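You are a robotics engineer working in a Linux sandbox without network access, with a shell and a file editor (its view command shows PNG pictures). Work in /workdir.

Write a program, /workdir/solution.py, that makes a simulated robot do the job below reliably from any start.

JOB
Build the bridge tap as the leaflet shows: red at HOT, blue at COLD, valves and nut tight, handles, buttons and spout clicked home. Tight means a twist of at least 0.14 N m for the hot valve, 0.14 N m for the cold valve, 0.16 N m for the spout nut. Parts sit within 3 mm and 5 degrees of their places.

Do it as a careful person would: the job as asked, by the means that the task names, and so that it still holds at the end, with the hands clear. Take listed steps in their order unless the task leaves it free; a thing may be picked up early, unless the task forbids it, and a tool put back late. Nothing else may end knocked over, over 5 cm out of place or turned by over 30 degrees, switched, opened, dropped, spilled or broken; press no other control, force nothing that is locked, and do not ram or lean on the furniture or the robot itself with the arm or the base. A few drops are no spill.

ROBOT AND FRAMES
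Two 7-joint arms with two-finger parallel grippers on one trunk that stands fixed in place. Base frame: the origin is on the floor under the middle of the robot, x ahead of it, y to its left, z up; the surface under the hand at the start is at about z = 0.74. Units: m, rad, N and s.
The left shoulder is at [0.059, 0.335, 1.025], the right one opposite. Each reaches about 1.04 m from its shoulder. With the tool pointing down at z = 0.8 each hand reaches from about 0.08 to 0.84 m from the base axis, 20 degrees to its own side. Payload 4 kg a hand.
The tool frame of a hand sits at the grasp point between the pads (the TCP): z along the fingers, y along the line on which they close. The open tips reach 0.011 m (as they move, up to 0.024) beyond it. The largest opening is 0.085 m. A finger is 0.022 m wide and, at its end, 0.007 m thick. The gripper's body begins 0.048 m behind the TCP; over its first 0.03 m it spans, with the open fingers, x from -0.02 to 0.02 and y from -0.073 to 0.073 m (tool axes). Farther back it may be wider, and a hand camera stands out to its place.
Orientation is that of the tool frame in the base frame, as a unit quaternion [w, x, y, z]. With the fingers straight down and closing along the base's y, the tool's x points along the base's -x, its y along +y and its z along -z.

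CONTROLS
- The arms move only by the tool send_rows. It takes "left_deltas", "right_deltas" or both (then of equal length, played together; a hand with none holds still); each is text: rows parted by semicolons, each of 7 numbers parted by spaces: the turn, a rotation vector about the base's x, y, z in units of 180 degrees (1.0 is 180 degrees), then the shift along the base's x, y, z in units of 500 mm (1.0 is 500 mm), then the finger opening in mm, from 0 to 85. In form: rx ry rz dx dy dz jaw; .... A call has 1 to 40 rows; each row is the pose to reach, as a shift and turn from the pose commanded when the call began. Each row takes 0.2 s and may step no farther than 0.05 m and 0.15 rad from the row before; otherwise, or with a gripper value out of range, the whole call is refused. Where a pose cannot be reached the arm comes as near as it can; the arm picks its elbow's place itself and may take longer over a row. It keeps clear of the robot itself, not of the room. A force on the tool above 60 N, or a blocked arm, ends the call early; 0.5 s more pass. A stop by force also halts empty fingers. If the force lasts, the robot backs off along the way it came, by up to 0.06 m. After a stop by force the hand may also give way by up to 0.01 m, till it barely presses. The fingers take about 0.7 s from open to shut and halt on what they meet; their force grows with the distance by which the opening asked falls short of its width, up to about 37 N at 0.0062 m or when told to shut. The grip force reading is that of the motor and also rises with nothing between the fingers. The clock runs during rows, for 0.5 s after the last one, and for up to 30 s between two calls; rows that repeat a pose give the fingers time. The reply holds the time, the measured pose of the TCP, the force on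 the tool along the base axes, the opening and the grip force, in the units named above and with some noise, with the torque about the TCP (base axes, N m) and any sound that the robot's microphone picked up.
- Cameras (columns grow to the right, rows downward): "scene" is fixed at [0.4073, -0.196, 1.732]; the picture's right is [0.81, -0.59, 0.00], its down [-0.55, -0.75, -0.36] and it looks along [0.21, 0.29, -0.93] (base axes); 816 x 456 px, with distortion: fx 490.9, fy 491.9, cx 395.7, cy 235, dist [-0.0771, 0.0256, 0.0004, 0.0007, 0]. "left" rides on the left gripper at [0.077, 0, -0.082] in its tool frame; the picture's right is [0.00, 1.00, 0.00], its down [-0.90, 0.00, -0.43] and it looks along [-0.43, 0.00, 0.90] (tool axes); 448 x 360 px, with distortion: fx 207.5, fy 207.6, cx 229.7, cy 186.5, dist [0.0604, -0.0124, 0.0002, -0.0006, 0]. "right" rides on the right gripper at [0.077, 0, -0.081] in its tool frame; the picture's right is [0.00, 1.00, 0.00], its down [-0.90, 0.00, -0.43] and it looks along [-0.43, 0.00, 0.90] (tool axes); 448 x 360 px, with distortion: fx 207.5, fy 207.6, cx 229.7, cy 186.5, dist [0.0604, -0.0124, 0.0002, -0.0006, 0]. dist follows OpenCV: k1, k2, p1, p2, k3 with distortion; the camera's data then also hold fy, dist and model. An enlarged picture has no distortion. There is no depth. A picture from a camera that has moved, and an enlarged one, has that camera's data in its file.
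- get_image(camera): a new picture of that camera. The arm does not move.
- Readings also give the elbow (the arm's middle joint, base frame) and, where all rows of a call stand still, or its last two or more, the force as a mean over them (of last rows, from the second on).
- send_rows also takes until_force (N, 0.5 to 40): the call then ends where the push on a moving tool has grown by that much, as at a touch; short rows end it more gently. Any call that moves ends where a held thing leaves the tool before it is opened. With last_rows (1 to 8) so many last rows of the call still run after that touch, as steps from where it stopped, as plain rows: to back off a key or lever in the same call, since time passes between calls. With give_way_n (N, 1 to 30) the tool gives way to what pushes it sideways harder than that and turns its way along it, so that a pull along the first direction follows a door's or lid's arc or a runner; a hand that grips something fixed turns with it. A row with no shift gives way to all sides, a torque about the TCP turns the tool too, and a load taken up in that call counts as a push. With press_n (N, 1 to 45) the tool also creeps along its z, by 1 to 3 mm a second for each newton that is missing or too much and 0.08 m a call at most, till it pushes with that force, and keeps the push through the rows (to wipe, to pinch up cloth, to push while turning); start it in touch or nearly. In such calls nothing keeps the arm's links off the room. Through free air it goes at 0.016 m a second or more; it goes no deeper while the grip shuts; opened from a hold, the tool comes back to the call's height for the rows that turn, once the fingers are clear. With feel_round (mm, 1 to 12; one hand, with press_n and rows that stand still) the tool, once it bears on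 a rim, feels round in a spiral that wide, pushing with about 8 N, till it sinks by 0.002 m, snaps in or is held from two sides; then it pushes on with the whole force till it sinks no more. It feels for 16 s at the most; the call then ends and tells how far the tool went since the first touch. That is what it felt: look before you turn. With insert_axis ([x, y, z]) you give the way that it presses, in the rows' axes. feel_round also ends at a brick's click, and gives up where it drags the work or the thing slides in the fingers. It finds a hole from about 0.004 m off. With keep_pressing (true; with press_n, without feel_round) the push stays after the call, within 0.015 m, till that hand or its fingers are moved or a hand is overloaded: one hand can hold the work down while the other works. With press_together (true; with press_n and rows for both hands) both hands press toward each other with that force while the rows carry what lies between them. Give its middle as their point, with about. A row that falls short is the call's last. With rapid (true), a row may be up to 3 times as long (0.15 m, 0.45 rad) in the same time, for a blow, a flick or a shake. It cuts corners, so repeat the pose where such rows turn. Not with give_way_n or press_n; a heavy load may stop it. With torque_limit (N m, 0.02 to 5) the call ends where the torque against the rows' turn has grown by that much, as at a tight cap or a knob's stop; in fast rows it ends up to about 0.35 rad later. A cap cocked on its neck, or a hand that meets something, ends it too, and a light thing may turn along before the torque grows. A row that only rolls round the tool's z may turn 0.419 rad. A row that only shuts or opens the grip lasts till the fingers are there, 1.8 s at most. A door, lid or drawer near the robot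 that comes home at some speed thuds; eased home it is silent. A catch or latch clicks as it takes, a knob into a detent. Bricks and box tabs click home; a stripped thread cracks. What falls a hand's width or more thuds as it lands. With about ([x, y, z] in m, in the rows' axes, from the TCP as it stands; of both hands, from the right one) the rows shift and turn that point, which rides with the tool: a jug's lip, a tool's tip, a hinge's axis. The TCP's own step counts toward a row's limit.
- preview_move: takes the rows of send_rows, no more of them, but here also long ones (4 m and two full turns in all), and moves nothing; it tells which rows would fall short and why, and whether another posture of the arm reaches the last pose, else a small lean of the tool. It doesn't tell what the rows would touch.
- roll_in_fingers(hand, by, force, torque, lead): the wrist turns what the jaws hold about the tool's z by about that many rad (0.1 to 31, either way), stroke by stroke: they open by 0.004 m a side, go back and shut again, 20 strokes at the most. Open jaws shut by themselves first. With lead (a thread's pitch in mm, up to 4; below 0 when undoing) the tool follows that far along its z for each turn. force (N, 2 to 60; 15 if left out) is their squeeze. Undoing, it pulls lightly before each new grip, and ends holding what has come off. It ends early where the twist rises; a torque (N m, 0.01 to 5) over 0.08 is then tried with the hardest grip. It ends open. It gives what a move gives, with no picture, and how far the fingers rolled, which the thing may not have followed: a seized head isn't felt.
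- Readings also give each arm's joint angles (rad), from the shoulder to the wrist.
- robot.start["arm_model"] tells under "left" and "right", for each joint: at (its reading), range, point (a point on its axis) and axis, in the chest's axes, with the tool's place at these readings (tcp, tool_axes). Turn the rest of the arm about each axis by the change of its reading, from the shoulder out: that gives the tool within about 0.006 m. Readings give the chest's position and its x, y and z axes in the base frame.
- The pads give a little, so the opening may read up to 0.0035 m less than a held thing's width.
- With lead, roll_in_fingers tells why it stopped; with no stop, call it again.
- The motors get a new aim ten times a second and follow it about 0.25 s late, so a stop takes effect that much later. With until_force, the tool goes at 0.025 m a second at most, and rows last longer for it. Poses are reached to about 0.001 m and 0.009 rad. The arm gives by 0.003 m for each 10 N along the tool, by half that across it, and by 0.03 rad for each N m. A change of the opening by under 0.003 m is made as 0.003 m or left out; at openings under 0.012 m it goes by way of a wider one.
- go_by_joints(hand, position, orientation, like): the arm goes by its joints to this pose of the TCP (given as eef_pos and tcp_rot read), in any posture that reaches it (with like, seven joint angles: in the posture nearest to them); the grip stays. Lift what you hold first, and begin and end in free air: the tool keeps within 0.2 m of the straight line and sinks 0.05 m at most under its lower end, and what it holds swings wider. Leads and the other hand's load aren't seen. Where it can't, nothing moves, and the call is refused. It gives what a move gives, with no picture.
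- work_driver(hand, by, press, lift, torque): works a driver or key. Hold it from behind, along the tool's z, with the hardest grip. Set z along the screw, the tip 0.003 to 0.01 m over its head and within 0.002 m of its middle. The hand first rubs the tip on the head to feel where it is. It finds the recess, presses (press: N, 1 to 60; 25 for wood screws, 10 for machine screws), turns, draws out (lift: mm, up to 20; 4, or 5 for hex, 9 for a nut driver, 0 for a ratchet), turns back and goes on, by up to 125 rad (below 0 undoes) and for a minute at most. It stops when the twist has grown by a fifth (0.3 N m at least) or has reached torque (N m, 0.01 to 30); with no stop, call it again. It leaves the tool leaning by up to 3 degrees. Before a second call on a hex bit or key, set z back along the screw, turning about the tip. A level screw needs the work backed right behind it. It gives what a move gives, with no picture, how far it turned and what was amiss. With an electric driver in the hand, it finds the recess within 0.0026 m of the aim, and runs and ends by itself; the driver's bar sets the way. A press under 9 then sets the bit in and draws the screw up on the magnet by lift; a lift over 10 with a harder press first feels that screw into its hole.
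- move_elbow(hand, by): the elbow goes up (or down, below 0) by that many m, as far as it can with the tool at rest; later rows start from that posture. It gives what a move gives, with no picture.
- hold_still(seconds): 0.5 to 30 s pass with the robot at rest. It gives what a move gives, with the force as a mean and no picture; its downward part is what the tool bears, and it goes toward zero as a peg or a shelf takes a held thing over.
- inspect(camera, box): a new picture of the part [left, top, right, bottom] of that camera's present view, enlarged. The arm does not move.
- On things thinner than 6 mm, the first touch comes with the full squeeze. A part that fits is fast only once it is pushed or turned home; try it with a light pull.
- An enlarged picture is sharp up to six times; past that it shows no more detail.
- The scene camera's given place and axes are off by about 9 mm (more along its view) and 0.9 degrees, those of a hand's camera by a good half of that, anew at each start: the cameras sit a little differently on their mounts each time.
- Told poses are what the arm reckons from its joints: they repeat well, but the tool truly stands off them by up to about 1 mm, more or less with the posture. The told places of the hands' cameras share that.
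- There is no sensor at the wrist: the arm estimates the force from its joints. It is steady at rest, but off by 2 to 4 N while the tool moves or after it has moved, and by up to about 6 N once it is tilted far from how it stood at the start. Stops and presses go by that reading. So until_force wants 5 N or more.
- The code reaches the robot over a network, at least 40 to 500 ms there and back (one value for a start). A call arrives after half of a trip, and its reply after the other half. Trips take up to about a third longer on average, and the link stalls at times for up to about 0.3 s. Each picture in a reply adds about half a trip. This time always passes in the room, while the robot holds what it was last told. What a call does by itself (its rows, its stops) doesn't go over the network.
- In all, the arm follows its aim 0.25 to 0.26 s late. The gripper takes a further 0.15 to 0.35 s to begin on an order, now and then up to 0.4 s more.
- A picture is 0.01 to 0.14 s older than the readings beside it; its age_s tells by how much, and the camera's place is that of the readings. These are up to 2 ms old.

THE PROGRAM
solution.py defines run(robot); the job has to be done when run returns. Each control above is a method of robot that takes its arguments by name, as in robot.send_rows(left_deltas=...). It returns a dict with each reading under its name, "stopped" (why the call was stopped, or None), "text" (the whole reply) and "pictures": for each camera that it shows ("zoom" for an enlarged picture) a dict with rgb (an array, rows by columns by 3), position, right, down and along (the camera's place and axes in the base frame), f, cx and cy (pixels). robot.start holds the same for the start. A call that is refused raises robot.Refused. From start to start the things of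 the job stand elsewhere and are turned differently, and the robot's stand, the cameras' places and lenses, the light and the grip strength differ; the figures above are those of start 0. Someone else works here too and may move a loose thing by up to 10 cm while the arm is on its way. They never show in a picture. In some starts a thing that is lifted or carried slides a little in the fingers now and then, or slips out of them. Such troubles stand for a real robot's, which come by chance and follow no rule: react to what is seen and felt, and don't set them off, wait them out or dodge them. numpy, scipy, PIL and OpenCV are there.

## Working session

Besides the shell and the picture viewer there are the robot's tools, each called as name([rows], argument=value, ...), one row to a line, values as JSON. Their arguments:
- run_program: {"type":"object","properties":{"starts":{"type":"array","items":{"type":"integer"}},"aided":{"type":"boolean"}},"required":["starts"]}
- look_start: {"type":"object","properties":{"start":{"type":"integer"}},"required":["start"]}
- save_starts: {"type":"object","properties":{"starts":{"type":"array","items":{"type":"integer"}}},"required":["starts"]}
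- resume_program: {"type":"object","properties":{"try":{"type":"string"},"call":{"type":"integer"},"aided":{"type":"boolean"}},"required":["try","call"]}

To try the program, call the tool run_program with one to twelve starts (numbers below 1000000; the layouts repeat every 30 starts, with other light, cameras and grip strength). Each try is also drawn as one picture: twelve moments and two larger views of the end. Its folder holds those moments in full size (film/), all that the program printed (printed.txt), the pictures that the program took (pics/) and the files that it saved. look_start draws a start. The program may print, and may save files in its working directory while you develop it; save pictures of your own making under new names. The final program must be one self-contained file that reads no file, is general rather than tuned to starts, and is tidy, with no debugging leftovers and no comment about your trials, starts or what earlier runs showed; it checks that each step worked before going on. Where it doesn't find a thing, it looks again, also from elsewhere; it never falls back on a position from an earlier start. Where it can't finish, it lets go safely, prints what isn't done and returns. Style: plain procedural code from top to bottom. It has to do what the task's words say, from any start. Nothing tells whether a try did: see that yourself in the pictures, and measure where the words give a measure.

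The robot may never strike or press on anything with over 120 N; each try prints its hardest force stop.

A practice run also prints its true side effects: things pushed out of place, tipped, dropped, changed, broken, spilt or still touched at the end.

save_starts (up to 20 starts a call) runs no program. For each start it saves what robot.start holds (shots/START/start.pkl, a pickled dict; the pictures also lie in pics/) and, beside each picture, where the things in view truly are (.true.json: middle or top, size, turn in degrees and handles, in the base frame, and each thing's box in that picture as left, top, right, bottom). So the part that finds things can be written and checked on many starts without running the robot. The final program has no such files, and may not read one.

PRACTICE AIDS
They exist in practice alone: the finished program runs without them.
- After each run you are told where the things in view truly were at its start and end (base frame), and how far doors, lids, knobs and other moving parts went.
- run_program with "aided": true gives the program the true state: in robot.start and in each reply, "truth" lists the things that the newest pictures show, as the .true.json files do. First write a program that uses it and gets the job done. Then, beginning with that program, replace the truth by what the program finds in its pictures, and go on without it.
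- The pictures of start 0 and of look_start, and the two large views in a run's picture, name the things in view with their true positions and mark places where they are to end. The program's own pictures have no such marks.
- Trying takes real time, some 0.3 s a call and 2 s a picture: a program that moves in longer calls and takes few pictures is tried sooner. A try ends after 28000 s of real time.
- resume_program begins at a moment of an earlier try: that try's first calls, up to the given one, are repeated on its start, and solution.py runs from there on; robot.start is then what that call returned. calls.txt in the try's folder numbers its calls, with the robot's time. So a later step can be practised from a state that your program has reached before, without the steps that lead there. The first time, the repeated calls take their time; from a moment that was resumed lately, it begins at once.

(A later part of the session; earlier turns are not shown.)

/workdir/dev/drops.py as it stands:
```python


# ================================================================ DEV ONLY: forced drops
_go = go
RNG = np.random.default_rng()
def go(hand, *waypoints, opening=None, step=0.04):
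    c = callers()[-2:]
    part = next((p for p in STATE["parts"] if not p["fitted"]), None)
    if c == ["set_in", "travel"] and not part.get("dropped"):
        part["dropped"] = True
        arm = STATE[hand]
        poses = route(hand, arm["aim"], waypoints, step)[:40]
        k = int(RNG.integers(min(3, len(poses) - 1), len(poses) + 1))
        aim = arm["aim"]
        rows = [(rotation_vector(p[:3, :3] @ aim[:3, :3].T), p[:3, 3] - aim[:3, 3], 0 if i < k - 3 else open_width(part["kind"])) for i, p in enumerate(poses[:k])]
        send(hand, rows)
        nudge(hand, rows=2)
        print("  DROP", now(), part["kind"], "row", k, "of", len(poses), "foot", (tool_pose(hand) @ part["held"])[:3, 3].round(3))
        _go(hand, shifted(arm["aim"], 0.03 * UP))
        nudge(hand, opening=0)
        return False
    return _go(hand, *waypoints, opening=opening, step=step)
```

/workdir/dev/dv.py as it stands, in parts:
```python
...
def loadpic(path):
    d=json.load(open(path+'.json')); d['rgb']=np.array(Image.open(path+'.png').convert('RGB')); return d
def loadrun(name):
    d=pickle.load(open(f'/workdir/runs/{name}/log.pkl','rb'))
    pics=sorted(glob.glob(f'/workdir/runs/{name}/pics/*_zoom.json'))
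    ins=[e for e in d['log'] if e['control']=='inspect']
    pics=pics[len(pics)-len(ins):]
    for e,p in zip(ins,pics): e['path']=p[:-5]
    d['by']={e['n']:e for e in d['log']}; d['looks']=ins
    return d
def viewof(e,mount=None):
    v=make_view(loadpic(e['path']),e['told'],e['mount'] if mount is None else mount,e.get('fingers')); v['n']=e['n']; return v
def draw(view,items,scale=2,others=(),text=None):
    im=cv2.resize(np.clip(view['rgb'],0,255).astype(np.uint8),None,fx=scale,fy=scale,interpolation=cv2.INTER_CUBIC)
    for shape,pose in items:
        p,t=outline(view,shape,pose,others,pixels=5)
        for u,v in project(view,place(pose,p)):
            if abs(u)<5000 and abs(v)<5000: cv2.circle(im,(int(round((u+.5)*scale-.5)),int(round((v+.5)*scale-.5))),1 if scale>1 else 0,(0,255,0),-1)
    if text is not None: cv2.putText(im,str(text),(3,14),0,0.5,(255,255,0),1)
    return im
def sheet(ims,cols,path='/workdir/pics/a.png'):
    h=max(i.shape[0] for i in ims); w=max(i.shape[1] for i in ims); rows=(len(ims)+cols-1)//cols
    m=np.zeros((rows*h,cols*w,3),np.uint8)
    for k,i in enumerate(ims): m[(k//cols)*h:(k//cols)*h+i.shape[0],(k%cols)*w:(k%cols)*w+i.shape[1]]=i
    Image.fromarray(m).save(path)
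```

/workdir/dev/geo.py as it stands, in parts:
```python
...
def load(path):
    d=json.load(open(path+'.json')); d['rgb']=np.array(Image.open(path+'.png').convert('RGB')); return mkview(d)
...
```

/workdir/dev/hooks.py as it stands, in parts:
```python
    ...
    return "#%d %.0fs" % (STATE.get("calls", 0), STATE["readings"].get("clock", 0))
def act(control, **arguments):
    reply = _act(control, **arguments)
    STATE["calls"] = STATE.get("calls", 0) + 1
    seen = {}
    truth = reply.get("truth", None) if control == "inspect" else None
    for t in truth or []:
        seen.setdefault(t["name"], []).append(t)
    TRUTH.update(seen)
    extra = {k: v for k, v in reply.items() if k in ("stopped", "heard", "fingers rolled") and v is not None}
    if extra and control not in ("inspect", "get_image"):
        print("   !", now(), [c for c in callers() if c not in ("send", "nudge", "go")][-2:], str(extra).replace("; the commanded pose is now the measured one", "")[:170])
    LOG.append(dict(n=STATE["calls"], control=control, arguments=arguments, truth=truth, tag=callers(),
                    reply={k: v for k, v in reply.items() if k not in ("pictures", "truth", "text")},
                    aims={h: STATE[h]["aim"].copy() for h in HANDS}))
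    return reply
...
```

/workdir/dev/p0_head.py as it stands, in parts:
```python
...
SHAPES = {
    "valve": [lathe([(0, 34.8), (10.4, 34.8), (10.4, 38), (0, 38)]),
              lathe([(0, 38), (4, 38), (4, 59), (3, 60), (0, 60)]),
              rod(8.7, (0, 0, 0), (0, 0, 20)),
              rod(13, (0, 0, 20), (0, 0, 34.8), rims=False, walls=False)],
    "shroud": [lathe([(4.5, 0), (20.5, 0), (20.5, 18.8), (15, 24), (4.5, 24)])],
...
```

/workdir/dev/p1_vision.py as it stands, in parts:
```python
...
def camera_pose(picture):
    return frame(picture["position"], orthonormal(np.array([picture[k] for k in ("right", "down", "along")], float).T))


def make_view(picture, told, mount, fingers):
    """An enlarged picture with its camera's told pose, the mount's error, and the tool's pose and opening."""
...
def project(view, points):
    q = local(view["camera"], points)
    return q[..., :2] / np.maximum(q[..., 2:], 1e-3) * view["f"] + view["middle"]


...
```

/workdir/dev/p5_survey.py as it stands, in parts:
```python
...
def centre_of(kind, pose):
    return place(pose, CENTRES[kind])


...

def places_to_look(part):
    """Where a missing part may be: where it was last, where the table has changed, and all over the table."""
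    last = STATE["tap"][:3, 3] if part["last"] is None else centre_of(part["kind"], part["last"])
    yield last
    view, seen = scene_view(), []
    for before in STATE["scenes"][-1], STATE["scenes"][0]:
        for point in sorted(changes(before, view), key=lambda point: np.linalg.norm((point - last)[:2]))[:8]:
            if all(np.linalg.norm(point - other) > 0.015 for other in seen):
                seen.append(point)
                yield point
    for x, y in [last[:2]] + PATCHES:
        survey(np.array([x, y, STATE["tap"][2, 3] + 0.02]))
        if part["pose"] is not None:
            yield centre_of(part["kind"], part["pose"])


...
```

```bash
cd /workdir; for s in 11 13; do echo "== $s"; sed -n '/PART 0/,$p' runs/018_start$s/printed.txt | cut -c1-175 | head -$((s==11?26:75)); done
```

```text
== 11
PART 0 valve red #60 83s
  plan True ('left', 'lean 0.00 cam 0.00 tilt 0.00 twist -0.01') cpu 0.2
  close_look   #66 94s valve  q 0.90 [659.2 179.2 752.3] tilt 0>0 yaw 0.0 | [0.66, 0.18, 0.783] 0.753 y-90.0 t0
  DROP #72 103s valve row 5 of 5 foot [0.625 0.097 0.837]
  LOST #74 106s valve [0.626 0.097 0.792] ['bring'] [0.0, 0.0853]
  best_pose    #78 112s valve  q 0.66 [662.8 154.8 775.2] tilt 98>-89 yaw 87.7 | [0.638, 0.148, 0.777] 0.744 y-60.0 t50
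  best_pose    #82 123s valve  q 0.49 [674.6 156.7 784.1] tilt 103>-89 yaw 97.3 | [0.638, 0.148, 0.777] 0.744 y-60.0 t50
  LOCATE #82 123s valve [0.626 0.097 0.792] none cpu 10
  CHANGES #86 133s [[0.431, -0.546], [0.643, 0.149], [0.647, 0.088], [0.451, 0.427], [0.492, 0.543], [0.45, 0.463]]
  best_pose    #90 139s valve  q 0.57 [675.7 155.8 773.4] tilt 102>-90 yaw 88.5 | [0.638, 0.148, 0.777] 0.744 y-60.0 t50
  best_pose    #94 150s valve  q 0.45 [679.  156.6 761. ] tilt 93>-93 yaw 86.3 | [0.638, 0.148, 0.777] 0.744 y-60.0 t50
  LOCATE #94 150s valve [0.647 0.088 0.765] none cpu 10
  best_pose    #98 160s valve  q 0.88 [637.9 124.5 757. ] tilt 50>90 yaw 95.0 | [0.638, 0.148, 0.777] 0.744 y-60.0 t50
  LOCATE #98 160s valve [0.643 0.149 0.765] found cpu 4
  plan True ('left', 'lean 0.90 cam 0.78 tilt 0.05 twist 1.91') cpu 0.2
  close_look   #100 168s valve  q 0.81 [638.6 124.5 757. ] tilt 50>89 yaw 94.4 | [0.638, 0.148, 0.777] 0.744 y-60.0 t50
  sight_held1  #105 178s valve  q 0.92 [625.4  97.1 837. ] tilt 3>-119 yaw -30.0 | [0.625, 0.097, 0.867] 0.836 y169.0 t3
  sight_site   #106 178s column q 0.67 [664.5  74.3 750.3] tilt 0>0 yaw 0.2 
  sight_held1  #108 181s valve  q 0.93 [664.6  74.  820.7] tilt 0>-0 yaw -29.9 | [0.665, 0.075, 0.851] 0.821 y169.0 t0
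  press 8 foot ['49.8'] #110 185s left [0.6549, 0.0816, 0.8478] F [-3.7, 1.6, 6.9] w 0.0265
  sight_placed #115 192s valve  q 0.93 [664.7  74.5 799.3] tilt 0>-0 yaw 0.2 | [0.665, 0.075, 0.83] 0.8 y169.0 t0
  screwed False #119 198s took 6 strokes 0
  sight_placed #121 200s valve  q 0.94 [664.   74.5 799.7] tilt 0>-0 yaw 0.2 | [0.665, 0.075, 0.83] 0.8 y169.0 t0
  sight_placed #123 202s valve  q 0.40 [668.6  74.6 792.3] tilt 0>-0 yaw 0.2 | [0.665, 0.075, 0.83] 0.8 y169.0 t0
  LOST #123 202s valve [0.665 0.075 0.822] ['sight_placed'] [0.0853, 0.0853]
  best_pose    #127 207s valve  q 0.91 [664.4  74.6 799.5] tilt 1>0 yaw 0.0 | [0.665, 0.075, 0.83] 0.8 y169.0 t0
== 13
PART 0 valve red #60 81s
  plan True ('left', 'lean 0.00 cam 0.00 tilt 0.00 twist -0.01') cpu 0.2
  close_look   #66 92s valve  q 0.76 [660.5 180.1 753.6] tilt 0>0 yaw -0.0 | [0.66, 0.18, 0.783] 0.753 y-90.0 t0
  DROP #71 99s valve row 5 of 5 foot [0.626 0.098 0.839]
  LOST #73 102s valve [0.627 0.097 0.794] ['bring'] [0.0, 0.0851]
  best_pose    #77 108s valve  q 0.77 [625.8 103.3 763.3] tilt 1>-0 yaw 0.0 | [0.626, 0.102, 0.793] 0.763 y-77.0 t0
  LOCATE #77 108s valve [0.627 0.097 0.794] found cpu 4
  plan True ('left', 'lean 0.00 cam 0.00 tilt 0.02 twist -0.14') cpu 0.3
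  close_look   #79 114s valve  q 0.79 [626.7 102.  764.6] tilt 1>0 yaw 0.0 | [0.626, 0.102, 0.793] 0.763 y-77.0 t0
  sight_held1  #84 120s valve  q 0.80 [626.7  97.2 837.5] tilt 1>0 yaw 0.1 | [0.625, 0.098, 0.867] 0.836 y-78.0 t1
  sight_site   #85 120s column q 0.61 [665.4  75.  751.6] tilt 0>0 yaw -0.1 
  sight_held1  #87 122s valve  q 0.82 [665.2  74.8 821.9] tilt 0>-0 yaw -0.2 | [0.664, 0.075, 0.851] 0.82 y-78.0 t0
  press 8 foot ['50.2'] #89 126s left [0.6657, 0.0747, 0.8501] F [0.1, 2.6, 7.7] w 0.0256
  sight_placed #94 132s valve  q 0.95 [665.3  75.  800.6] tilt 0>-0 yaw -0.1 | [0.665, 0.075, 0.83] 0.8 y-78.0 t0
   ! #112 205s ['screw_home', 'screw_home'] {'stopped': 'stopped in row 12 (left hand): the torque grew by the amount asked'}
   ! #113 216s ['screw_home', 'screw_home'] {'stopped': 'the twist at the wrist rose to the torque asked for', 'fingers rolled': 0.0}
  screwed True #114 217s took 85 strokes 6
  sight_placed #116 221s valve  q 0.94 [665.2  75.  793.6] tilt 0>0 yaw -0.1 | [0.665, 0.075, 0.823] 0.793 y-78.0 t0
PART 1 valve blue #116 221s
  plan True ('left', 'lean 0.12 cam 0.12 tilt 0.12 twist 0.02') cpu 0.3
  close_look   #122 230s valve  q 0.81 [595.5 180.1 753.6] tilt 0>0 yaw -0.0 | [0.595, 0.18, 0.783] 0.753 y-90.0 t0
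  DROP #127 239s valve row 10 of 11 foot [ 0.626 -0.052  0.839]
  LOST #129 241s valve [ 0.625 -0.053  0.794] ['bring'] [0.0, 0.0851]
  best_pose    #134 251s valve  q 0.56 [644.5 -65.8 811.4] tilt 119>-179 yaw 7.9 | [0.576, -0.054, 0.764] 0.742 y-72.0 t110
  best_pose    #138 263s valve  q 0.55 [ 617.  -115.5  777.8] tilt 105>90 yaw -82.7 | [0.576, -0.054, 0.764] 0.742 y-72.0 t110
  LOCATE #138 263s valve [ 0.625 -0.053  0.794] found cpu 12
  plan True None cpu 0.2
  plan False None cpu 0.2
  LOST #138 263s valve [ 0.617 -0.087  0.77 ] ['lay_better'] [0.0, 0.0851]
  best_pose    #142 275s valve  q 0.48 [ 623.5 -114.3  801.6] tilt 104>84 yaw -96.8 | [0.576, -0.054, 0.764] 0.742 y-72.0 t110
  best_pose    #146 286s valve  q 0.47 [606.5 -73.4 766.1] tilt 66>0 yaw 0.1 | [0.576, -0.054, 0.764] 0.742 y-72.0 t110
  LOCATE #146 286s valve [ 0.617 -0.087  0.77 ] none cpu 11
  CHANGES #150 297s [[0.644, -0.064], [0.601, 0.179], [0.582, -0.059], [0.487, -0.501], [0.511, 0.232], [0.45, -0.514], [0.47, 0.498]]
  best_pose    #154 304s valve  q 0.42 [661.  -88.3 746.7] tilt 79>-180 yaw -179.8 | [0.576, -0.054, 0.764] 0.742 y-72.0 t110
  best_pose    #158 315s valve  q 0.32 [621.3 -90.4 753.9] tilt 27>81 yaw 83.0 | [0.576, -0.054, 0.764] 0.742 y-72.0 t110
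  LOCATE #158 315s valve [ 0.644 -0.064  0.767] none cpu 12
  best_pose    #162 327s valve  q 0.65 [602.9 -47.5 774.4] tilt 109>-165 yaw 13.9 | [0.576, -0.054, 0.764] 0.742 y-72.0 t110
  best_pose    #166 337s valve  q 0.54 [602.9 -46.8 774.5] tilt 109>-164 yaw 13.9 | [0.576, -0.054, 0.764] 0.742 y-72.0 t110
  LOCATE #166 337s valve [ 0.582 -0.059  0.767] found cpu 10
  plan True ('left', 'lean 1.30 cam 0.96 tilt 0.60 twist -2.20') cpu 0.2
  close_look   #170 351s valve  q 0.72 [601.7 -47.2 776.2] tilt 110>-164 yaw 14.1 | [0.576, -0.054, 0.764] 0.742 y-72.0 t110
  sight_held1  #177 363s valve  q 0.81 [622.  -61.4 838.4] tilt 3>-77 yaw -15.2 | [0.623, -0.064, 0.868] 0.837 y55.0 t2
  sight_site   #178 363s column q 0.46 [668.3 -72.7 751.6] tilt 0>0 yaw -0.1 
  sight_held1  #180 365s valve  q 0.78 [668.  -72.2 821.2] tilt 1>-0 yaw -15.1 | [0.669, -0.073, 0.851] 0.821 y55.0 t0
  press 8 foot ['62.1'] #182 370s left [0.6489, -0.0676, 0.8544] F [-2.5, -0.2, 7.1] w 0.0243
  press 8 foot ['61.7'] #184 380s left [0.6564, -0.0596, 0.8538] F [0.1, -2.0, 7.6] w 0.0236
  sight_held1  #188 383s valve  q 0.82 [626.4 -63.5 840.5] tilt 4>131 yaw -15.2 | [0.626, -0.062, 0.87] 0.839 y48.0 t5
   SLID [0.7 0.4 0.2] [-0.7  3.4 -2. ]
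  sight_site   #189 383s column q 0.76 [664.1 -74.7 751.6] tilt 0>0 yaw -0.1 
  sight_held1  #191 386s valve  q 0.80 [664.6 -74.8 822.2] tilt 0>-0 yaw -15.0 | [0.666, -0.076, 0.852] 0.821 y48.0 t1
  press 8 foot ['49.3'] #193 390s left [0.6448, -0.0698, 0.8424] F [-3.1, 0.7, 6.5] w 0.0236
  sight_placed #199 400s valve  q 0.83 [664.2 -75.6 800.6] tilt 0>-0 yaw -0.1 | [0.665, -0.075, 0.83] 0.8 y48.0 t0
   ! #218 470s ['screw_home', 'screw_home'] {'stopped': 'stopped in row 12 (right hand): the torque grew by the amount asked'}
   ! #219 482s ['screw_home', 'screw_home'] {'stopped': 'the twist at the wrist rose to the torque asked for', 'fingers rolled': 0.0}
  screwed True #220 483s took 83 strokes 6
  sight_placed #222 488s valve  q 0.87 [664.3 -75.3 793.6] tilt 0>-0 yaw -0.1 | [0.665, -0.075, 0.823] 0.793 y50.0 t0
PART 2 shroud blue #222 488s
  plan True ('left', 'lean 0.12 cam 0.12 tilt 0.12 twist 0.10') cpu 0.3
  close_look   #228 502s shroud q 0.87 [674.8 270.1 751.6] tilt 0>0 yaw -0.0 | [0.675, 0.27, 0.763] 0.751 y-90.0 t0
  DROP #233 511s shroud row 13 of 14 foot [ 0.625 -0.052  0.879]
  LOST #235 514s shroud [ 0.625 -0.053  0.776] ['bring'] [0.0, 0.0851]
  best_pose    #240 524s shroud q 0.48 [617.4 -42.8 836.7] tilt 103>0 yaw 179.9 | [0.595, 0.27, 0.763] 0.751 y-90.0 t0
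  best_pose    #244 538s shroud q 0.41 [611.9 -59.8 822.1] tilt 101>0 yaw 180.0 | [0.595, 0.27, 0.763] 0.751 y-90.0 t0
  LOCATE #244 538s shroud [ 0.625 -0.053  0.776] none cpu 14
  CHANGES #248 549s [[0.677, 0.254], [0.482, -0.054], [0.514, 0.225], [0.452, -0.525], [0.476, 0.507]]
  best_pose    #252 559s shroud q 0.86 [470.7 -40.6 764.4] tilt 180>-0 yaw 128.6 | [0.595, 0.27, 0.763] 0.751 y-90.0 t0
  LOCATE #252 559s shroud [ 0.482 -0.054  0.767] found cpu 3
  plan True None cpu 0.2
  plan False ('left', 'lean 1.94 cam -0.93 tilt 1.20 twist 0.64') cpu 0.3
  close_look   #255 575s shroud q 0.80 [469.8 -39.6 765.1] tilt 179>0 yaw 128.6 | [0.595, 0.27, 0.763] 0.751 y-90.0 t0
  release ('[677.5 280.4 772.6] tilt 68>-105 yaw 144.7', 'tool tilt 0.75') cpu 0.2
  LOST #261 587s shroud [0.675 0.269 0.756] ['put_down'] [0.0405, 0.0851]
  best_pose    #267 596s shroud q 0.90 [653.1 306.5 751.6] tilt 0>0 yaw 102.7 | [0.653, 0.306, 0.763] 0.751 y-74.0 t0
  LOCATE #267 596s shroud [0.675 0.269 0.756] found cpu 4
  plan True ('left', 'lean 0.12 cam 0.12 tilt 0.12 twist 0.01') cpu 0.3
```

```bash
cd /workdir
cat > dev/t9.py <<'E'
exec(open('/workdir/dev/dv.py').read())
d=loadrun('018_start11')
for n in list(range(99,120)):
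    e=d['by'][n]; r=e['reply']
    if e['control']!='inspect': print(n,e['tag'][-3:],r['left_eef_pos'],(e['aims']['left'][:3,3]).round(4),r['left_joint angles'],r['left_elbow'],r['stopped'])
st=pickle.load(open('/workdir/shots/0/start.pkl','rb')); print(st['arm_model']['left']['range'],st['arm_model']['right']['range'])
E
python3 dev/t9.py; grep -n "^ *11[6-9]" runs/018_start11/calls.txt | cut -c1-300
```

```text
99 ['go', 'go', 'send'] [0.6411, 0.152, 0.8397] [0.6088 0.1597 0.895 ] [0.449, 0.937, 0.333, 1.075, -0.267, 1.22, -1.744] [0.3691, 0.1878, 1.2722] None
101 ['go', 'go', 'send'] [0.64, 0.1531, 0.7965] [0.6407 0.1519 0.8396] [0.445, 0.991, 0.321, 1.108, -0.278, 1.141, -1.724] [0.381, 0.1829, 1.2541] None
102 ['close_on', 'nudge', 'send'] [0.6399, 0.1532, 0.7976] [0.6397 0.1532 0.7966] [0.447, 0.988, 0.323, 1.112, -0.276, 1.138, -1.724] [0.38, 0.1832, 1.255] None
103 ['go', 'go', 'send'] [0.6397, 0.1533, 0.8271] [0.6397 0.1532 0.7966] [0.447, 0.951, 0.33, 1.087, -0.267, 1.199, -1.731] [0.372, 0.186, 1.2671] None
104 ['go', 'go', 'send'] [0.6144, 0.1025, 0.8849] [0.6397 0.1532 0.8268] [0.763, 0.693, 0.654, 2.162, 0.726, -0.744, -0.735] [0.261, 0.147, 1.3461] None
107 ['go', 'go', 'send'] [0.6548, 0.0813, 0.8686] [0.6145 0.1028 0.8852] [0.691, 0.768, 0.572, 2.011, 0.77, -0.702, -0.836] [0.2909, 0.1472, 1.3248] None
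109 ['go', 'go', 'send'] [0.6549, 0.0815, 0.863] [0.6547 0.0815 0.8683] [0.689, 0.782, 0.572, 2.011, 0.756, -0.712, -0.826] [0.2947, 0.1451, 1.3208] None
110 ['press', 'nudge', 'send'] [0.6549, 0.0816, 0.8478] [0.6548 0.0816 0.8631] [0.684, 0.827, 0.569, 2.021, 0.698, -0.766, -0.784] [0.306, 0.138, 1.3071] None
111 ['unload', 'nudge', 'send'] [0.6549, 0.0815, 0.8478] [0.6549 0.0816 0.843 ] [0.684, 0.824, 0.567, 2.019, 0.703, -0.759, -0.787] [0.305, 0.1379, 1.3079] None
112 ['let_go', 'nudge', 'send'] [0.6549, 0.0816, 0.8478] [0.6549 0.0816 0.8478] [0.684, 0.824, 0.565, 2.021, 0.702, -0.759, -0.784] [0.3052, 0.139, 1.3082] None
113 ['go', 'go', 'send'] [0.626, 0.0994, 0.87] [0.6549 0.0816 0.8478] [0.679, 0.73, 0.576, 2.119, 0.738, -0.761, -0.756] [0.2839, 0.1571, 1.336] None
114 ['go', 'go', 'send'] [0.622, 0.093, 0.9077] [0.626  0.0994 0.87  ] [0.834, 0.841, 0.887, 1.288, 2.435, -1.169, -2.667] [0.2791, 0.0999, 1.3009] None
116 ['go', 'go', 'send'] [0.633, 0.0875, 0.9059] [0.6218 0.0928 0.9077] [0.939, 1.347, 1.859, 1.154, 1.653, -1.819, -3.06] [0.3141, 0.0059, 1.112] None
117 ['go', 'go', 'send'] [0.633, 0.0874, 0.9061] [0.633  0.0875 0.9059] [0.939, 1.347, 1.859, 1.154, 1.655, -1.819, -3.06] [0.3141, 0.0059, 1.112] None
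118 ['go', 'go', 'send'] [0.633, 0.0874, 0.906] [0.633  0.0874 0.9061] [0.939, 1.347, 1.859, 1.154, 1.655, -1.819, -3.06] [0.3141, 0.0059, 1.112] None
119 ['go', 'go', 'send'] [0.633, 0.0875, 0.906] [0.633  0.0874 0.906 ] [0.939, 1.347, 1.859, 1.154, 1.655, -1.819, -3.06] [0.3141, 0.0059, 1.112] None
[[-3.05433, 3.05433], [-2.19911, 2.19911], [-3.05433, 3.05433], [0.03491, 2.53073], [-3.05433, 3.05433], [-2.04204, 2.04204], [-3.05433, 3.05433]] [[-3.05433, 3.05433], [-2.19911, 2.19911], [-3.05433, 3.05433], [0.03491, 2.53073], [-3.05433, 3.05433], [-2.04204, 2.04204], [-3.05433, 3.05433]]
116:116 195.4 s send_rows
117:117 196.3 s send_rows
118:118 197.2 s send_rows
119:119 198.1 s send_rows
```

```bash
cd /workdir; cat > dev/t9.py <<'E'
exec(open('/workdir/dev/dv.py').read())
ims=[]
for name,ns in (('018_start11',(76,78,96,98)),('018_start13',(132,134,164,166)),('018_start14',(220,222)),('018_start15',(132,134))):
    d=loadrun(name)
    for n in ns:
        e=d['by'][n]
        if 'fits' not in e or not e['fits']: print('no',name,n); continue
        v=viewof(e); f=e['fits'][0]
        ims.append(draw(v,[(SHAPES[f[1]],f[3])],scale=1,text='%s %d %.2f'%(name[-2:],n,f[2])))
sheet(ims,4)
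E
python3 dev/t9.py
```

```text
(no output)
```

View /workdir/pics/a.png

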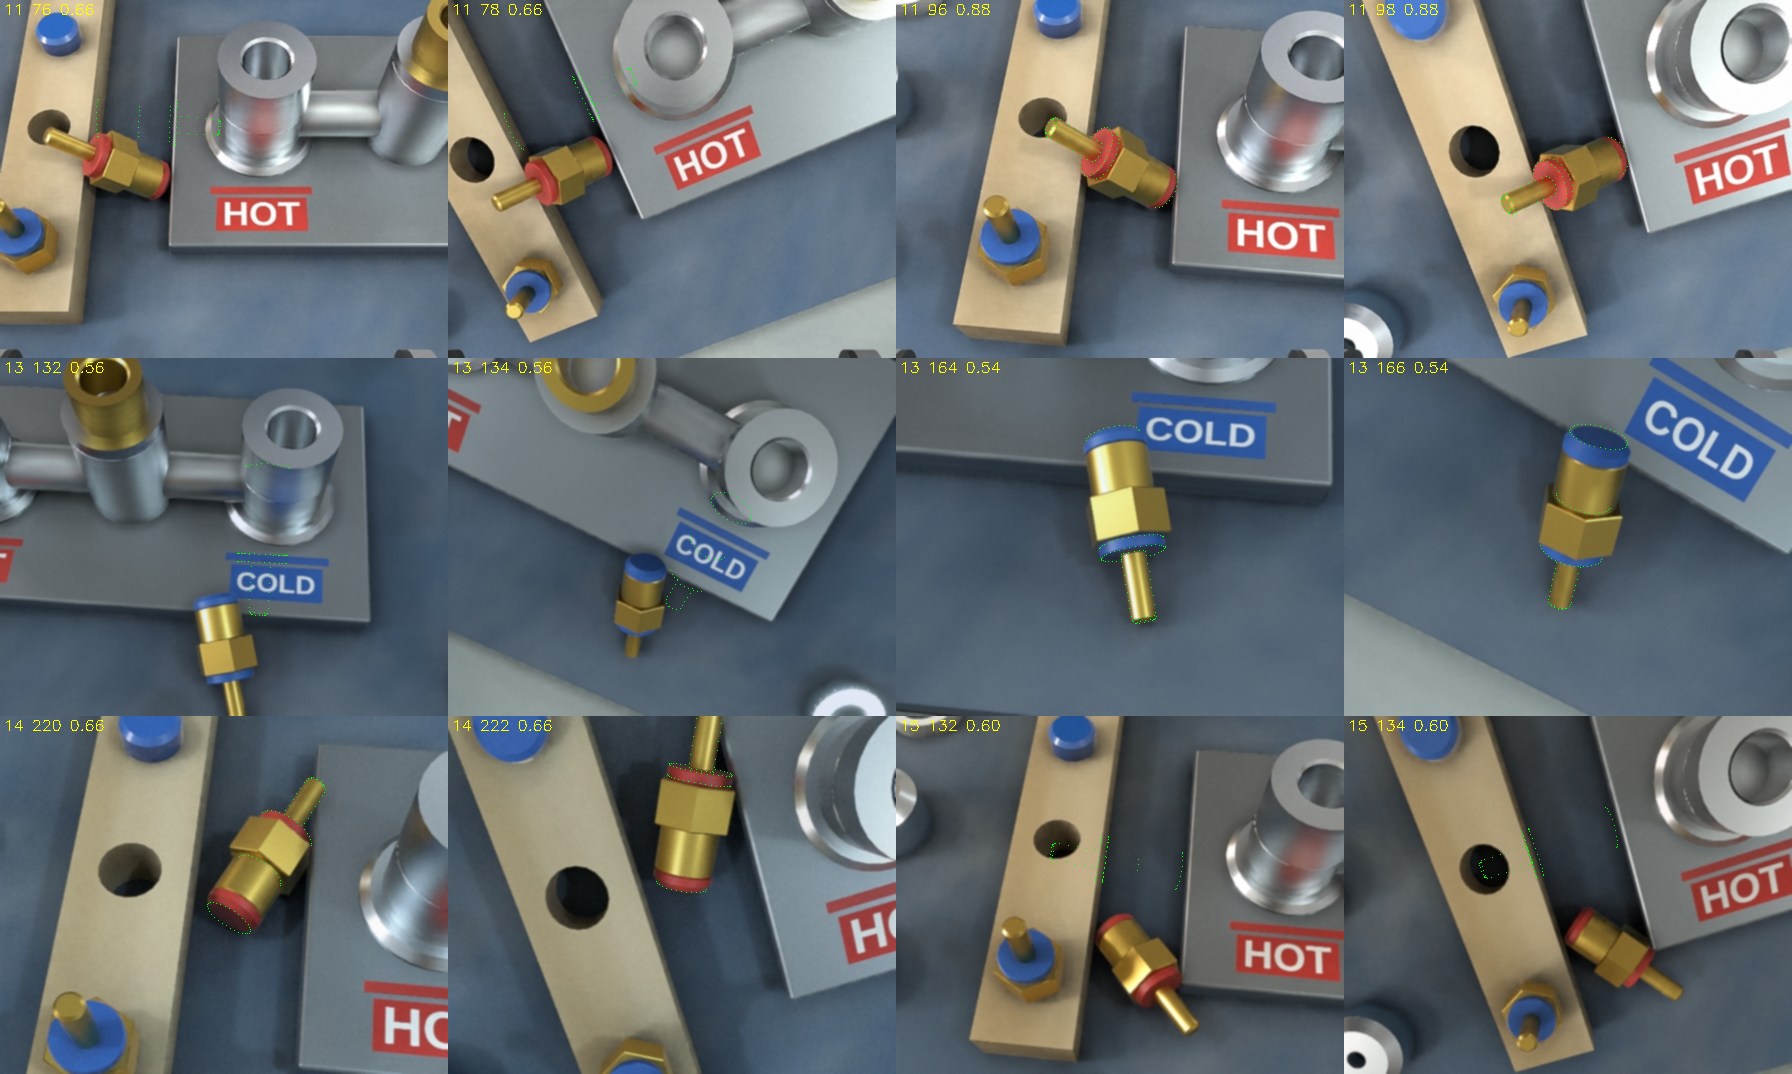

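```bash
cd /workdir; cat > dev/t9.py <<'E'
exec(open('/workdir/dev/dv.py').read())
def sview(e):
    p=loadpic(e['path']); return make_view(p,camera_pose(p),np.zeros(6),None)
ims=[]
for name in ('018_start11','018_start13','018_start14','018_start15'):
    d=loadrun(name); ref=None; k=0
    for e in d['looks']:
        if e['arguments']['camera']!='scene': continue
        if 'places_to_look' not in e['tag']: ref=e; k=0; continue
        k+=1
        if k>1: continue
        a,b=sview(ref),sview(e)
        ch=np.linalg.norm(cv2.GaussianBlur(b["image"]-a["image"],(0,0),1),axis=-1)
        print(name,ref['n'],e['n'],np.median(ch),b['camera'][:3,3])
        u,v=project(b,np.array([0.62,0.05,0.76])).astype(int)
        crop=lambda im: cv2.resize(np.pad(im,((200,200),(200,200),(0,0)))[v+200-110:v+200+110,u+200-150:u+200+150],None,fx=1.5,fy=1.5,interpolation=cv2.INTER_CUBIC)
        ims+= [crop(np.clip(b['rgb'],0,255).astype(np.uint8)),crop(np.repeat(np.clip(ch*80,0,255).astype(np.uint8)[...,None],3,2))]
sheet(ims[:12],4)
E
python3 dev/t9.py
```

```text
018_start11 64 86 0.055260997 [0.5052 0.1011 1.7793]
018_start13 120 150 0.028771363 [0.4799 0.0475 1.7851]
018_start13 226 248 0.028754503 [0.4799 0.0475 1.7851]
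018_start13 290 300 0.028191967 [0.4799 0.0475 1.7851]
018_start14 113 134 0.04175701 [ 0.4847 -0.1232  1.7396]
018_start15 64 96 0.030006506 [ 0.3714 -0.2049  1.7254]
```

View /workdir/pics/a.png

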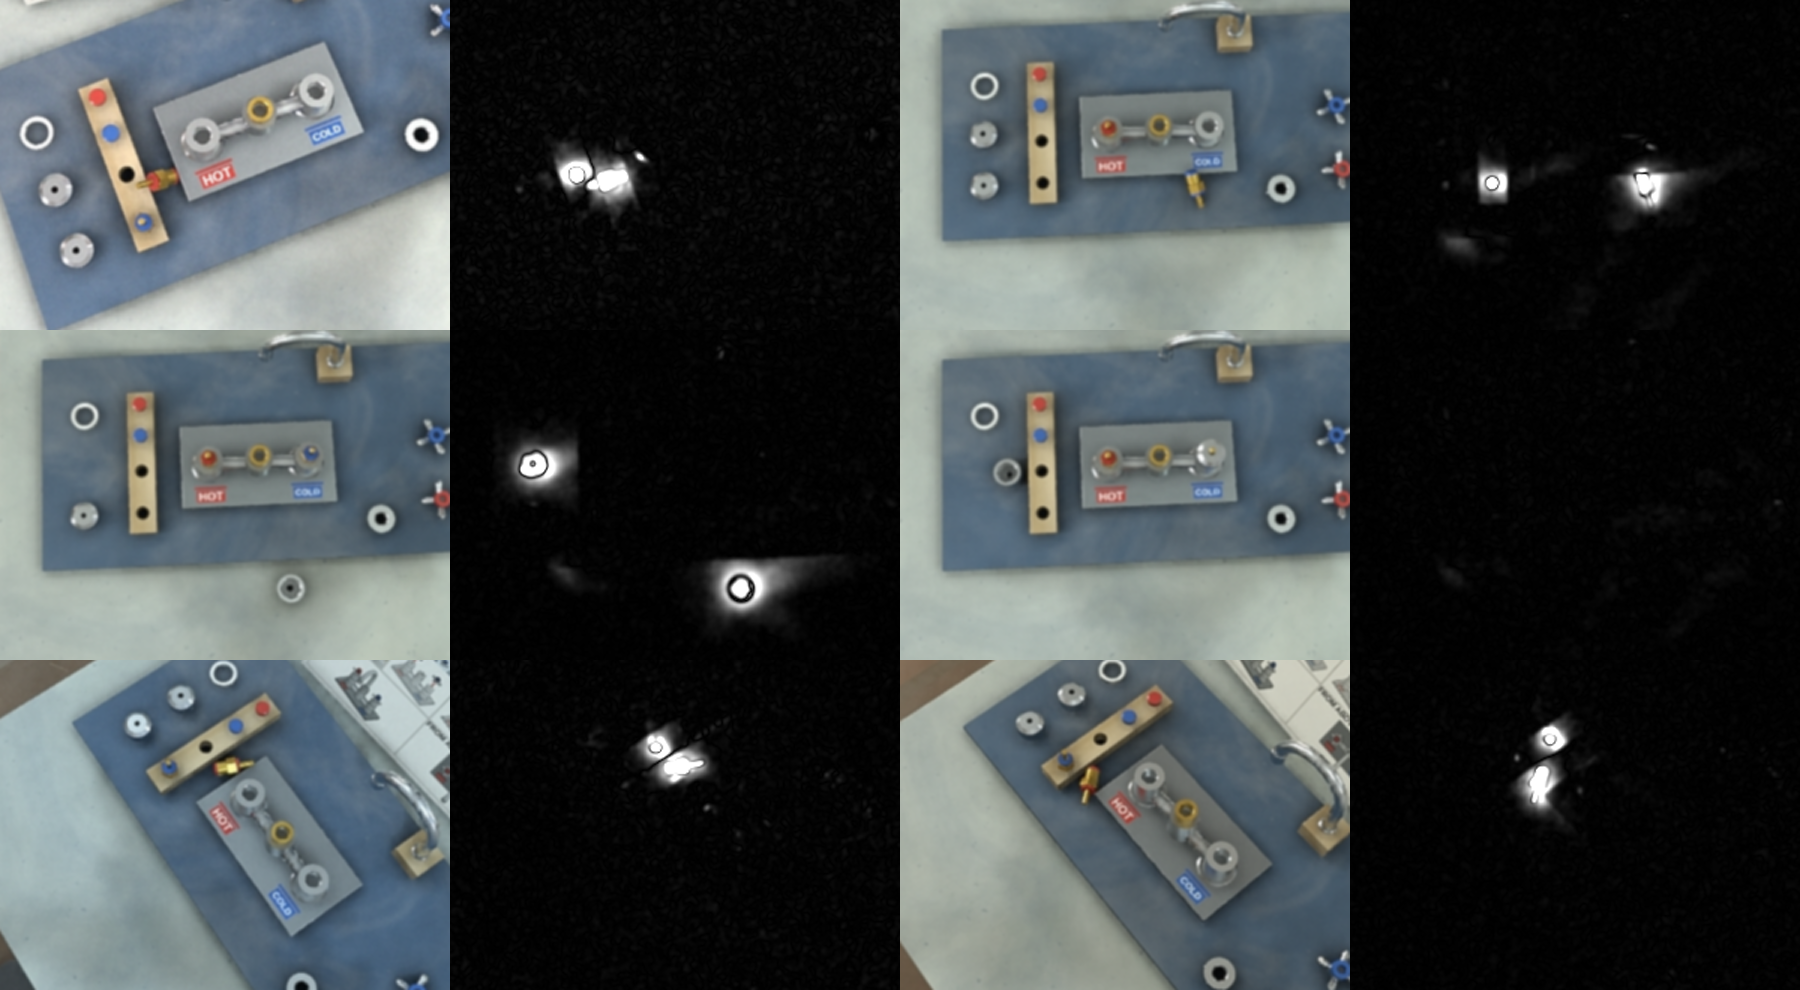

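```bash
cd /workdir; cat > dev/t9.py <<'E'
exec(open('/workdir/dev/dv.py').read())
ims=[]
for name,ns in (('018_start13',(164,166,170)),('018_start14',(220,222)),('018_start11',(100,))):
    d=loadrun(name)
    for n in ns:
        e=d['by'][n]
        v=viewof(e); f=e['fits'][0]
        im=draw(v,[(SHAPES[f[1]],f[3])],scale=3)
        u,w=(project(v,centre_of('valve',f[3]))*3).astype(int)
        ims.append(np.pad(im,((400,400),(400,400),(0,0)))[w+400-350:w+400+350,u+400-280:u+400+280])
sheet(ims,3)
E
python3 dev/t9.py; sed -n '/PART 2/,$p' runs/018_start13/printed.txt | cut -c1-175 | sed -n 16,42p
```

```text
  LOST #261 587s shroud [0.675 0.269 0.756] ['put_down'] [0.0405, 0.0851]
  best_pose    #267 596s shroud q 0.90 [653.1 306.5 751.6] tilt 0>0 yaw 102.7 | [0.653, 0.306, 0.763] 0.751 y-74.0 t0
  LOCATE #267 596s shroud [0.675 0.269 0.756] found cpu 4
  plan True ('left', 'lean 0.12 cam 0.12 tilt 0.12 twist 0.01') cpu 0.3
  close_look   #269 601s shroud q 0.87 [653.  306.7 751.6] tilt 0>0 yaw 102.8 | [0.653, 0.306, 0.763] 0.751 y-74.0 t0
  sight_held1  #274 610s shroud q 0.93 [624.9 -52.7 879.8] tilt 0>-0 yaw 75.2 | [0.625, -0.052, 0.891] 0.878 y-101.0 t0
  sight_site   #275 610s site   q 0.88 [664.6 -75.8 751.6] tilt 0>0 yaw -0.1 | [0.665, 0.0, 0.792] 0.751 y-90.0 t0
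  sight_held1  #277 612s shroud q 0.92 [665.1 -75.1 861.3] tilt 0>-0 yaw 74.7 | [0.665, -0.076, 0.872] 0.86 y-102.0 t0
  press 8 foot ['62.7'] #280 620s left [0.6639, -0.0752, 0.8425] F [-2.6, 2.6, 7.7] w 0.0401
  sight_placed #286 630s shroud q 0.91 [663.7 -76.  813.6] tilt 0>-0 yaw -0.1 | [0.665, -0.076, 0.825] 0.813 y-102.0 t0
PART 3 shroud red #286 630s
  plan True ('left', 'lean 0.00 cam 0.00 tilt 0.00 twist 0.12') cpu 0.2
  close_look   #292 645s shroud q 0.03 [577.2 255.8 751.6] tilt 0>0 yaw -0.0 | [0.66, 0.233, 0.763] 0.751 y85.0 t180
  LOST #292 645s shroud [0.595 0.27  0.764] ['take'] [0.0553, 0.0851]
  best_pose    #296 651s shroud q 0.34 [626.1 235.1 803.7] tilt 130>-24 yaw 161.4 | [0.66, 0.233, 0.763] 0.751 y85.0 t180
  LOCATE #296 651s shroud [0.595 0.27  0.764] none cpu 6
  CHANGES #300 661s [[0.452, -0.529], [0.47, 0.498], [0.438, -0.528], [0.39, 0.545]]
  best_pose    #304 670s shroud q 0.37 [421.2 484.9 794.5] tilt 90>-53 yaw -53.1 | [0.66, 0.233, 0.763] 0.751 y85.0 t180
  LOCATE #304 670s shroud [0.47  0.498 0.767] none cpu 5
  best_pose    #308 679s shroud q 0.36 [369.8 504.2 773.4] tilt 90>143 yaw -18.8 | [0.66, 0.233, 0.763] 0.751 y85.0 t180
  LOCATE #308 679s shroud [0.39  0.545 0.767] none cpu 5
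  best_pose    #313 695s shroud q 0.37 [ 480.4 -513.7  786. ] tilt 82>90 yaw 92.1 | [0.665, -0.076, 0.825] 0.813 y-102.0 t0
  LOCATE #313 695s shroud [ 0.452 -0.529  0.767] none cpu 5
  CHANGES #313 695s [[0.676, -0.075], [0.679, 0.072], [0.669, 0.217], [0.598, 0.253], [0.601, 0.179]]
  best_pose    #318 707s shroud q 0.48 [624.7 205.2 794.1] tilt 104>90 yaw -97.0 | [0.66, 0.233, 0.763] 0.751 y85.0 t180
  best_pose    #322 718s shroud q 0.40 [647.4 200.1 768.6] tilt 89>90 yaw 92.5 | [0.66, 0.233, 0.763] 0.751 y85.0 t180
  LOCATE #322 718s shroud [0.598 0.253 0.767] none cpu 12
```

View /workdir/pics/a.png

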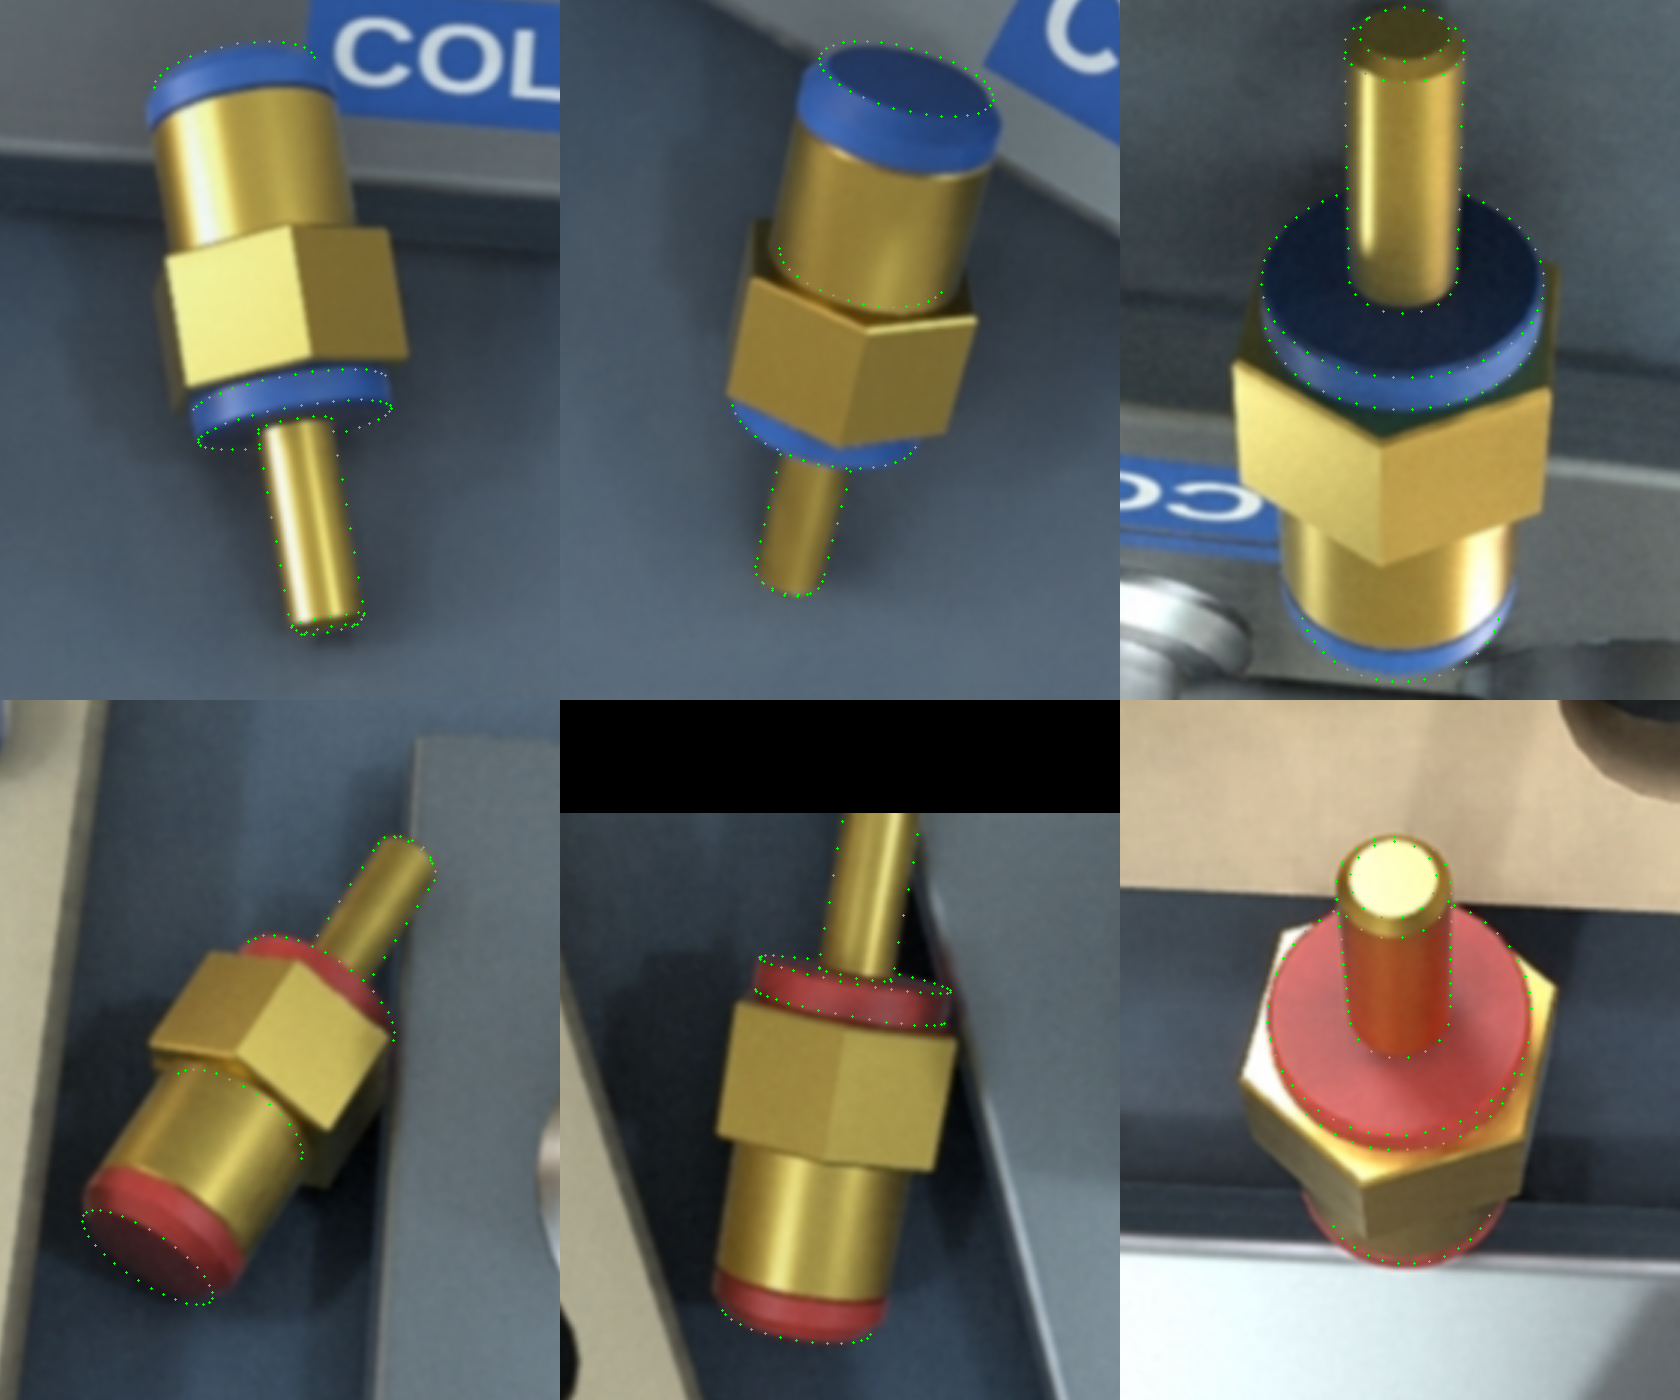

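```bash
cd /workdir; cat > dev/t9.py <<'E'
exec(open('/workdir/dev/dv.py').read())
d=loadrun('018_start13')
for e in d['log']:
    if 222<e['n']<294:
        tr=[(t['centre'],t['tilt']) for t in (e['truth'] or []) if t['name']=='valve shroud']
        r=e['reply']
        if tr or 255<e['n']<272: print(e['n'],[c for c in e['tag'] if c not in('run','build','fit_part','go','send','look')][-3:],r['left_eef_pos'],r['left_force'],tr)
E
python3 dev/t9.py | cut -c1-220
```

```text
Traceback (most recent call last):
  File "/workdir/dev/t9.py", line 7, in <module>
    if tr or 255<e['n']<272: print(e['n'],[c for c in e['tag'] if c not in('run','build','fit_part','go','send','look')][-3:],r['left_eef_pos'],r['left_force'],tr)
                                                                                                                              ~^^^^^^^^^^^^^^^^
KeyError: 'left_eef_pos'
```

```bash
cd /workdir; sed -i "s/r\['left_eef_pos'\],r\['left_force'\]/r.get('left_eef_pos',''),r.get('left_force','')/" dev/t9.py; python3 dev/t9.py | cut -c1-220
```

```text
226 ['scene_view']   [([0.595, 0.27, 0.763], 0), ([0.675, 0.27, 0.763], 0)]
228 ['bring', 'take', 'close_look']   [([0.595, 0.27, 0.763], 0), ([0.675, 0.27, 0.763], 0)]
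256 ['take', 'close_on', 'go_exactly'] [0.4552, -0.0379, 0.7659] [-0.5, -1.5, 0.5] []
257 ['take', 'close_on', 'nudge'] [0.455, -0.0379, 0.7661] [-0.5, -1.4, 0.4] []
258 ['bring', 'lay_better', 'lift'] [0.455, -0.0378, 0.7759] [-0.2, -2.0, -2.1] []
259 ['lay_better', 'put_down', 'travel'] [0.6795, 0.2867, 0.8172] [0.8, 0.6, 0.3] []
260 ['lay_better', 'put_down', 'travel'] [0.6791, 0.286, 0.798] [0.4, 0.2, -0.7] []
261 ['lay_better', 'put_down', 'nudge'] [0.6796, 0.286, 0.7853] [1.3, 0.5, 0.4] []
262 ['put_down', 'let_go', 'nudge'] [0.6796, 0.2858, 0.7867] [1.3, 0.3, 0.4] []
263 ['lay_better', 'put_down', 'let_go'] [0.6877, 0.317, 0.8203] [0.0, 0.1, -0.5] []
264 ['two_views', 'come_over', 'travel'] [0.5727, 0.2383, 0.826] [-0.3, 0.6, 0.3] []
265 ['locate', 'locate', 'two_views']   [([0.653, 0.306, 0.763], 0), ([0.66, 0.233, 0.763], 180)]
266 ['two_views', 'come_over', 'travel'] [0.6378, 0.2726, 0.8781] [-1.7, 0.2, -0.3] []
267 ['locate', 'locate', 'two_views']   [([0.653, 0.306, 0.763], 0), ([0.66, 0.233, 0.763], 180)]
268 ['take', 'approach', 'travel'] [0.6472, 0.3075, 0.8188] [-0.8, -0.4, 1.5] []
269 ['bring', 'take', 'close_look']   [([0.653, 0.306, 0.763], 0), ([0.66, 0.233, 0.763], 180)]
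270 ['take', 'close_on', 'go_exactly'] [0.6519, 0.3066, 0.7801] [-0.3, 1.5, 1.5] []
271 ['take', 'close_on', 'nudge'] [0.6518, 0.3066, 0.7804] [-0.2, 1.3, 1.5] []
274 ['set_in', 'sight_held', 'sight_held']   [([0.625, -0.052, 0.891], 0), ([0.66, 0.233, 0.763], 180)]
275 ['bring', 'set_in', 'sight_site']   [([0.625, -0.052, 0.891], 0), ([0.66, 0.233, 0.763], 180)]
277 ['set_in', 'sight_held', 'sight_held']   [([0.665, -0.076, 0.872], 0), ([0.66, 0.233, 0.763], 180)]
286 ['bring', 'sight_placed']   [([0.665, -0.076, 0.825], 0), ([0.66, 0.233, 0.763], 180)]
290 ['scene_view']   [([0.665, -0.076, 0.825], 0), ([0.66, 0.233, 0.763], 180)]
292 ['bring', 'take', 'close_look']   [([0.665, -0.076, 0.825], 0), ([0.66, 0.233, 0.763], 180)]
```

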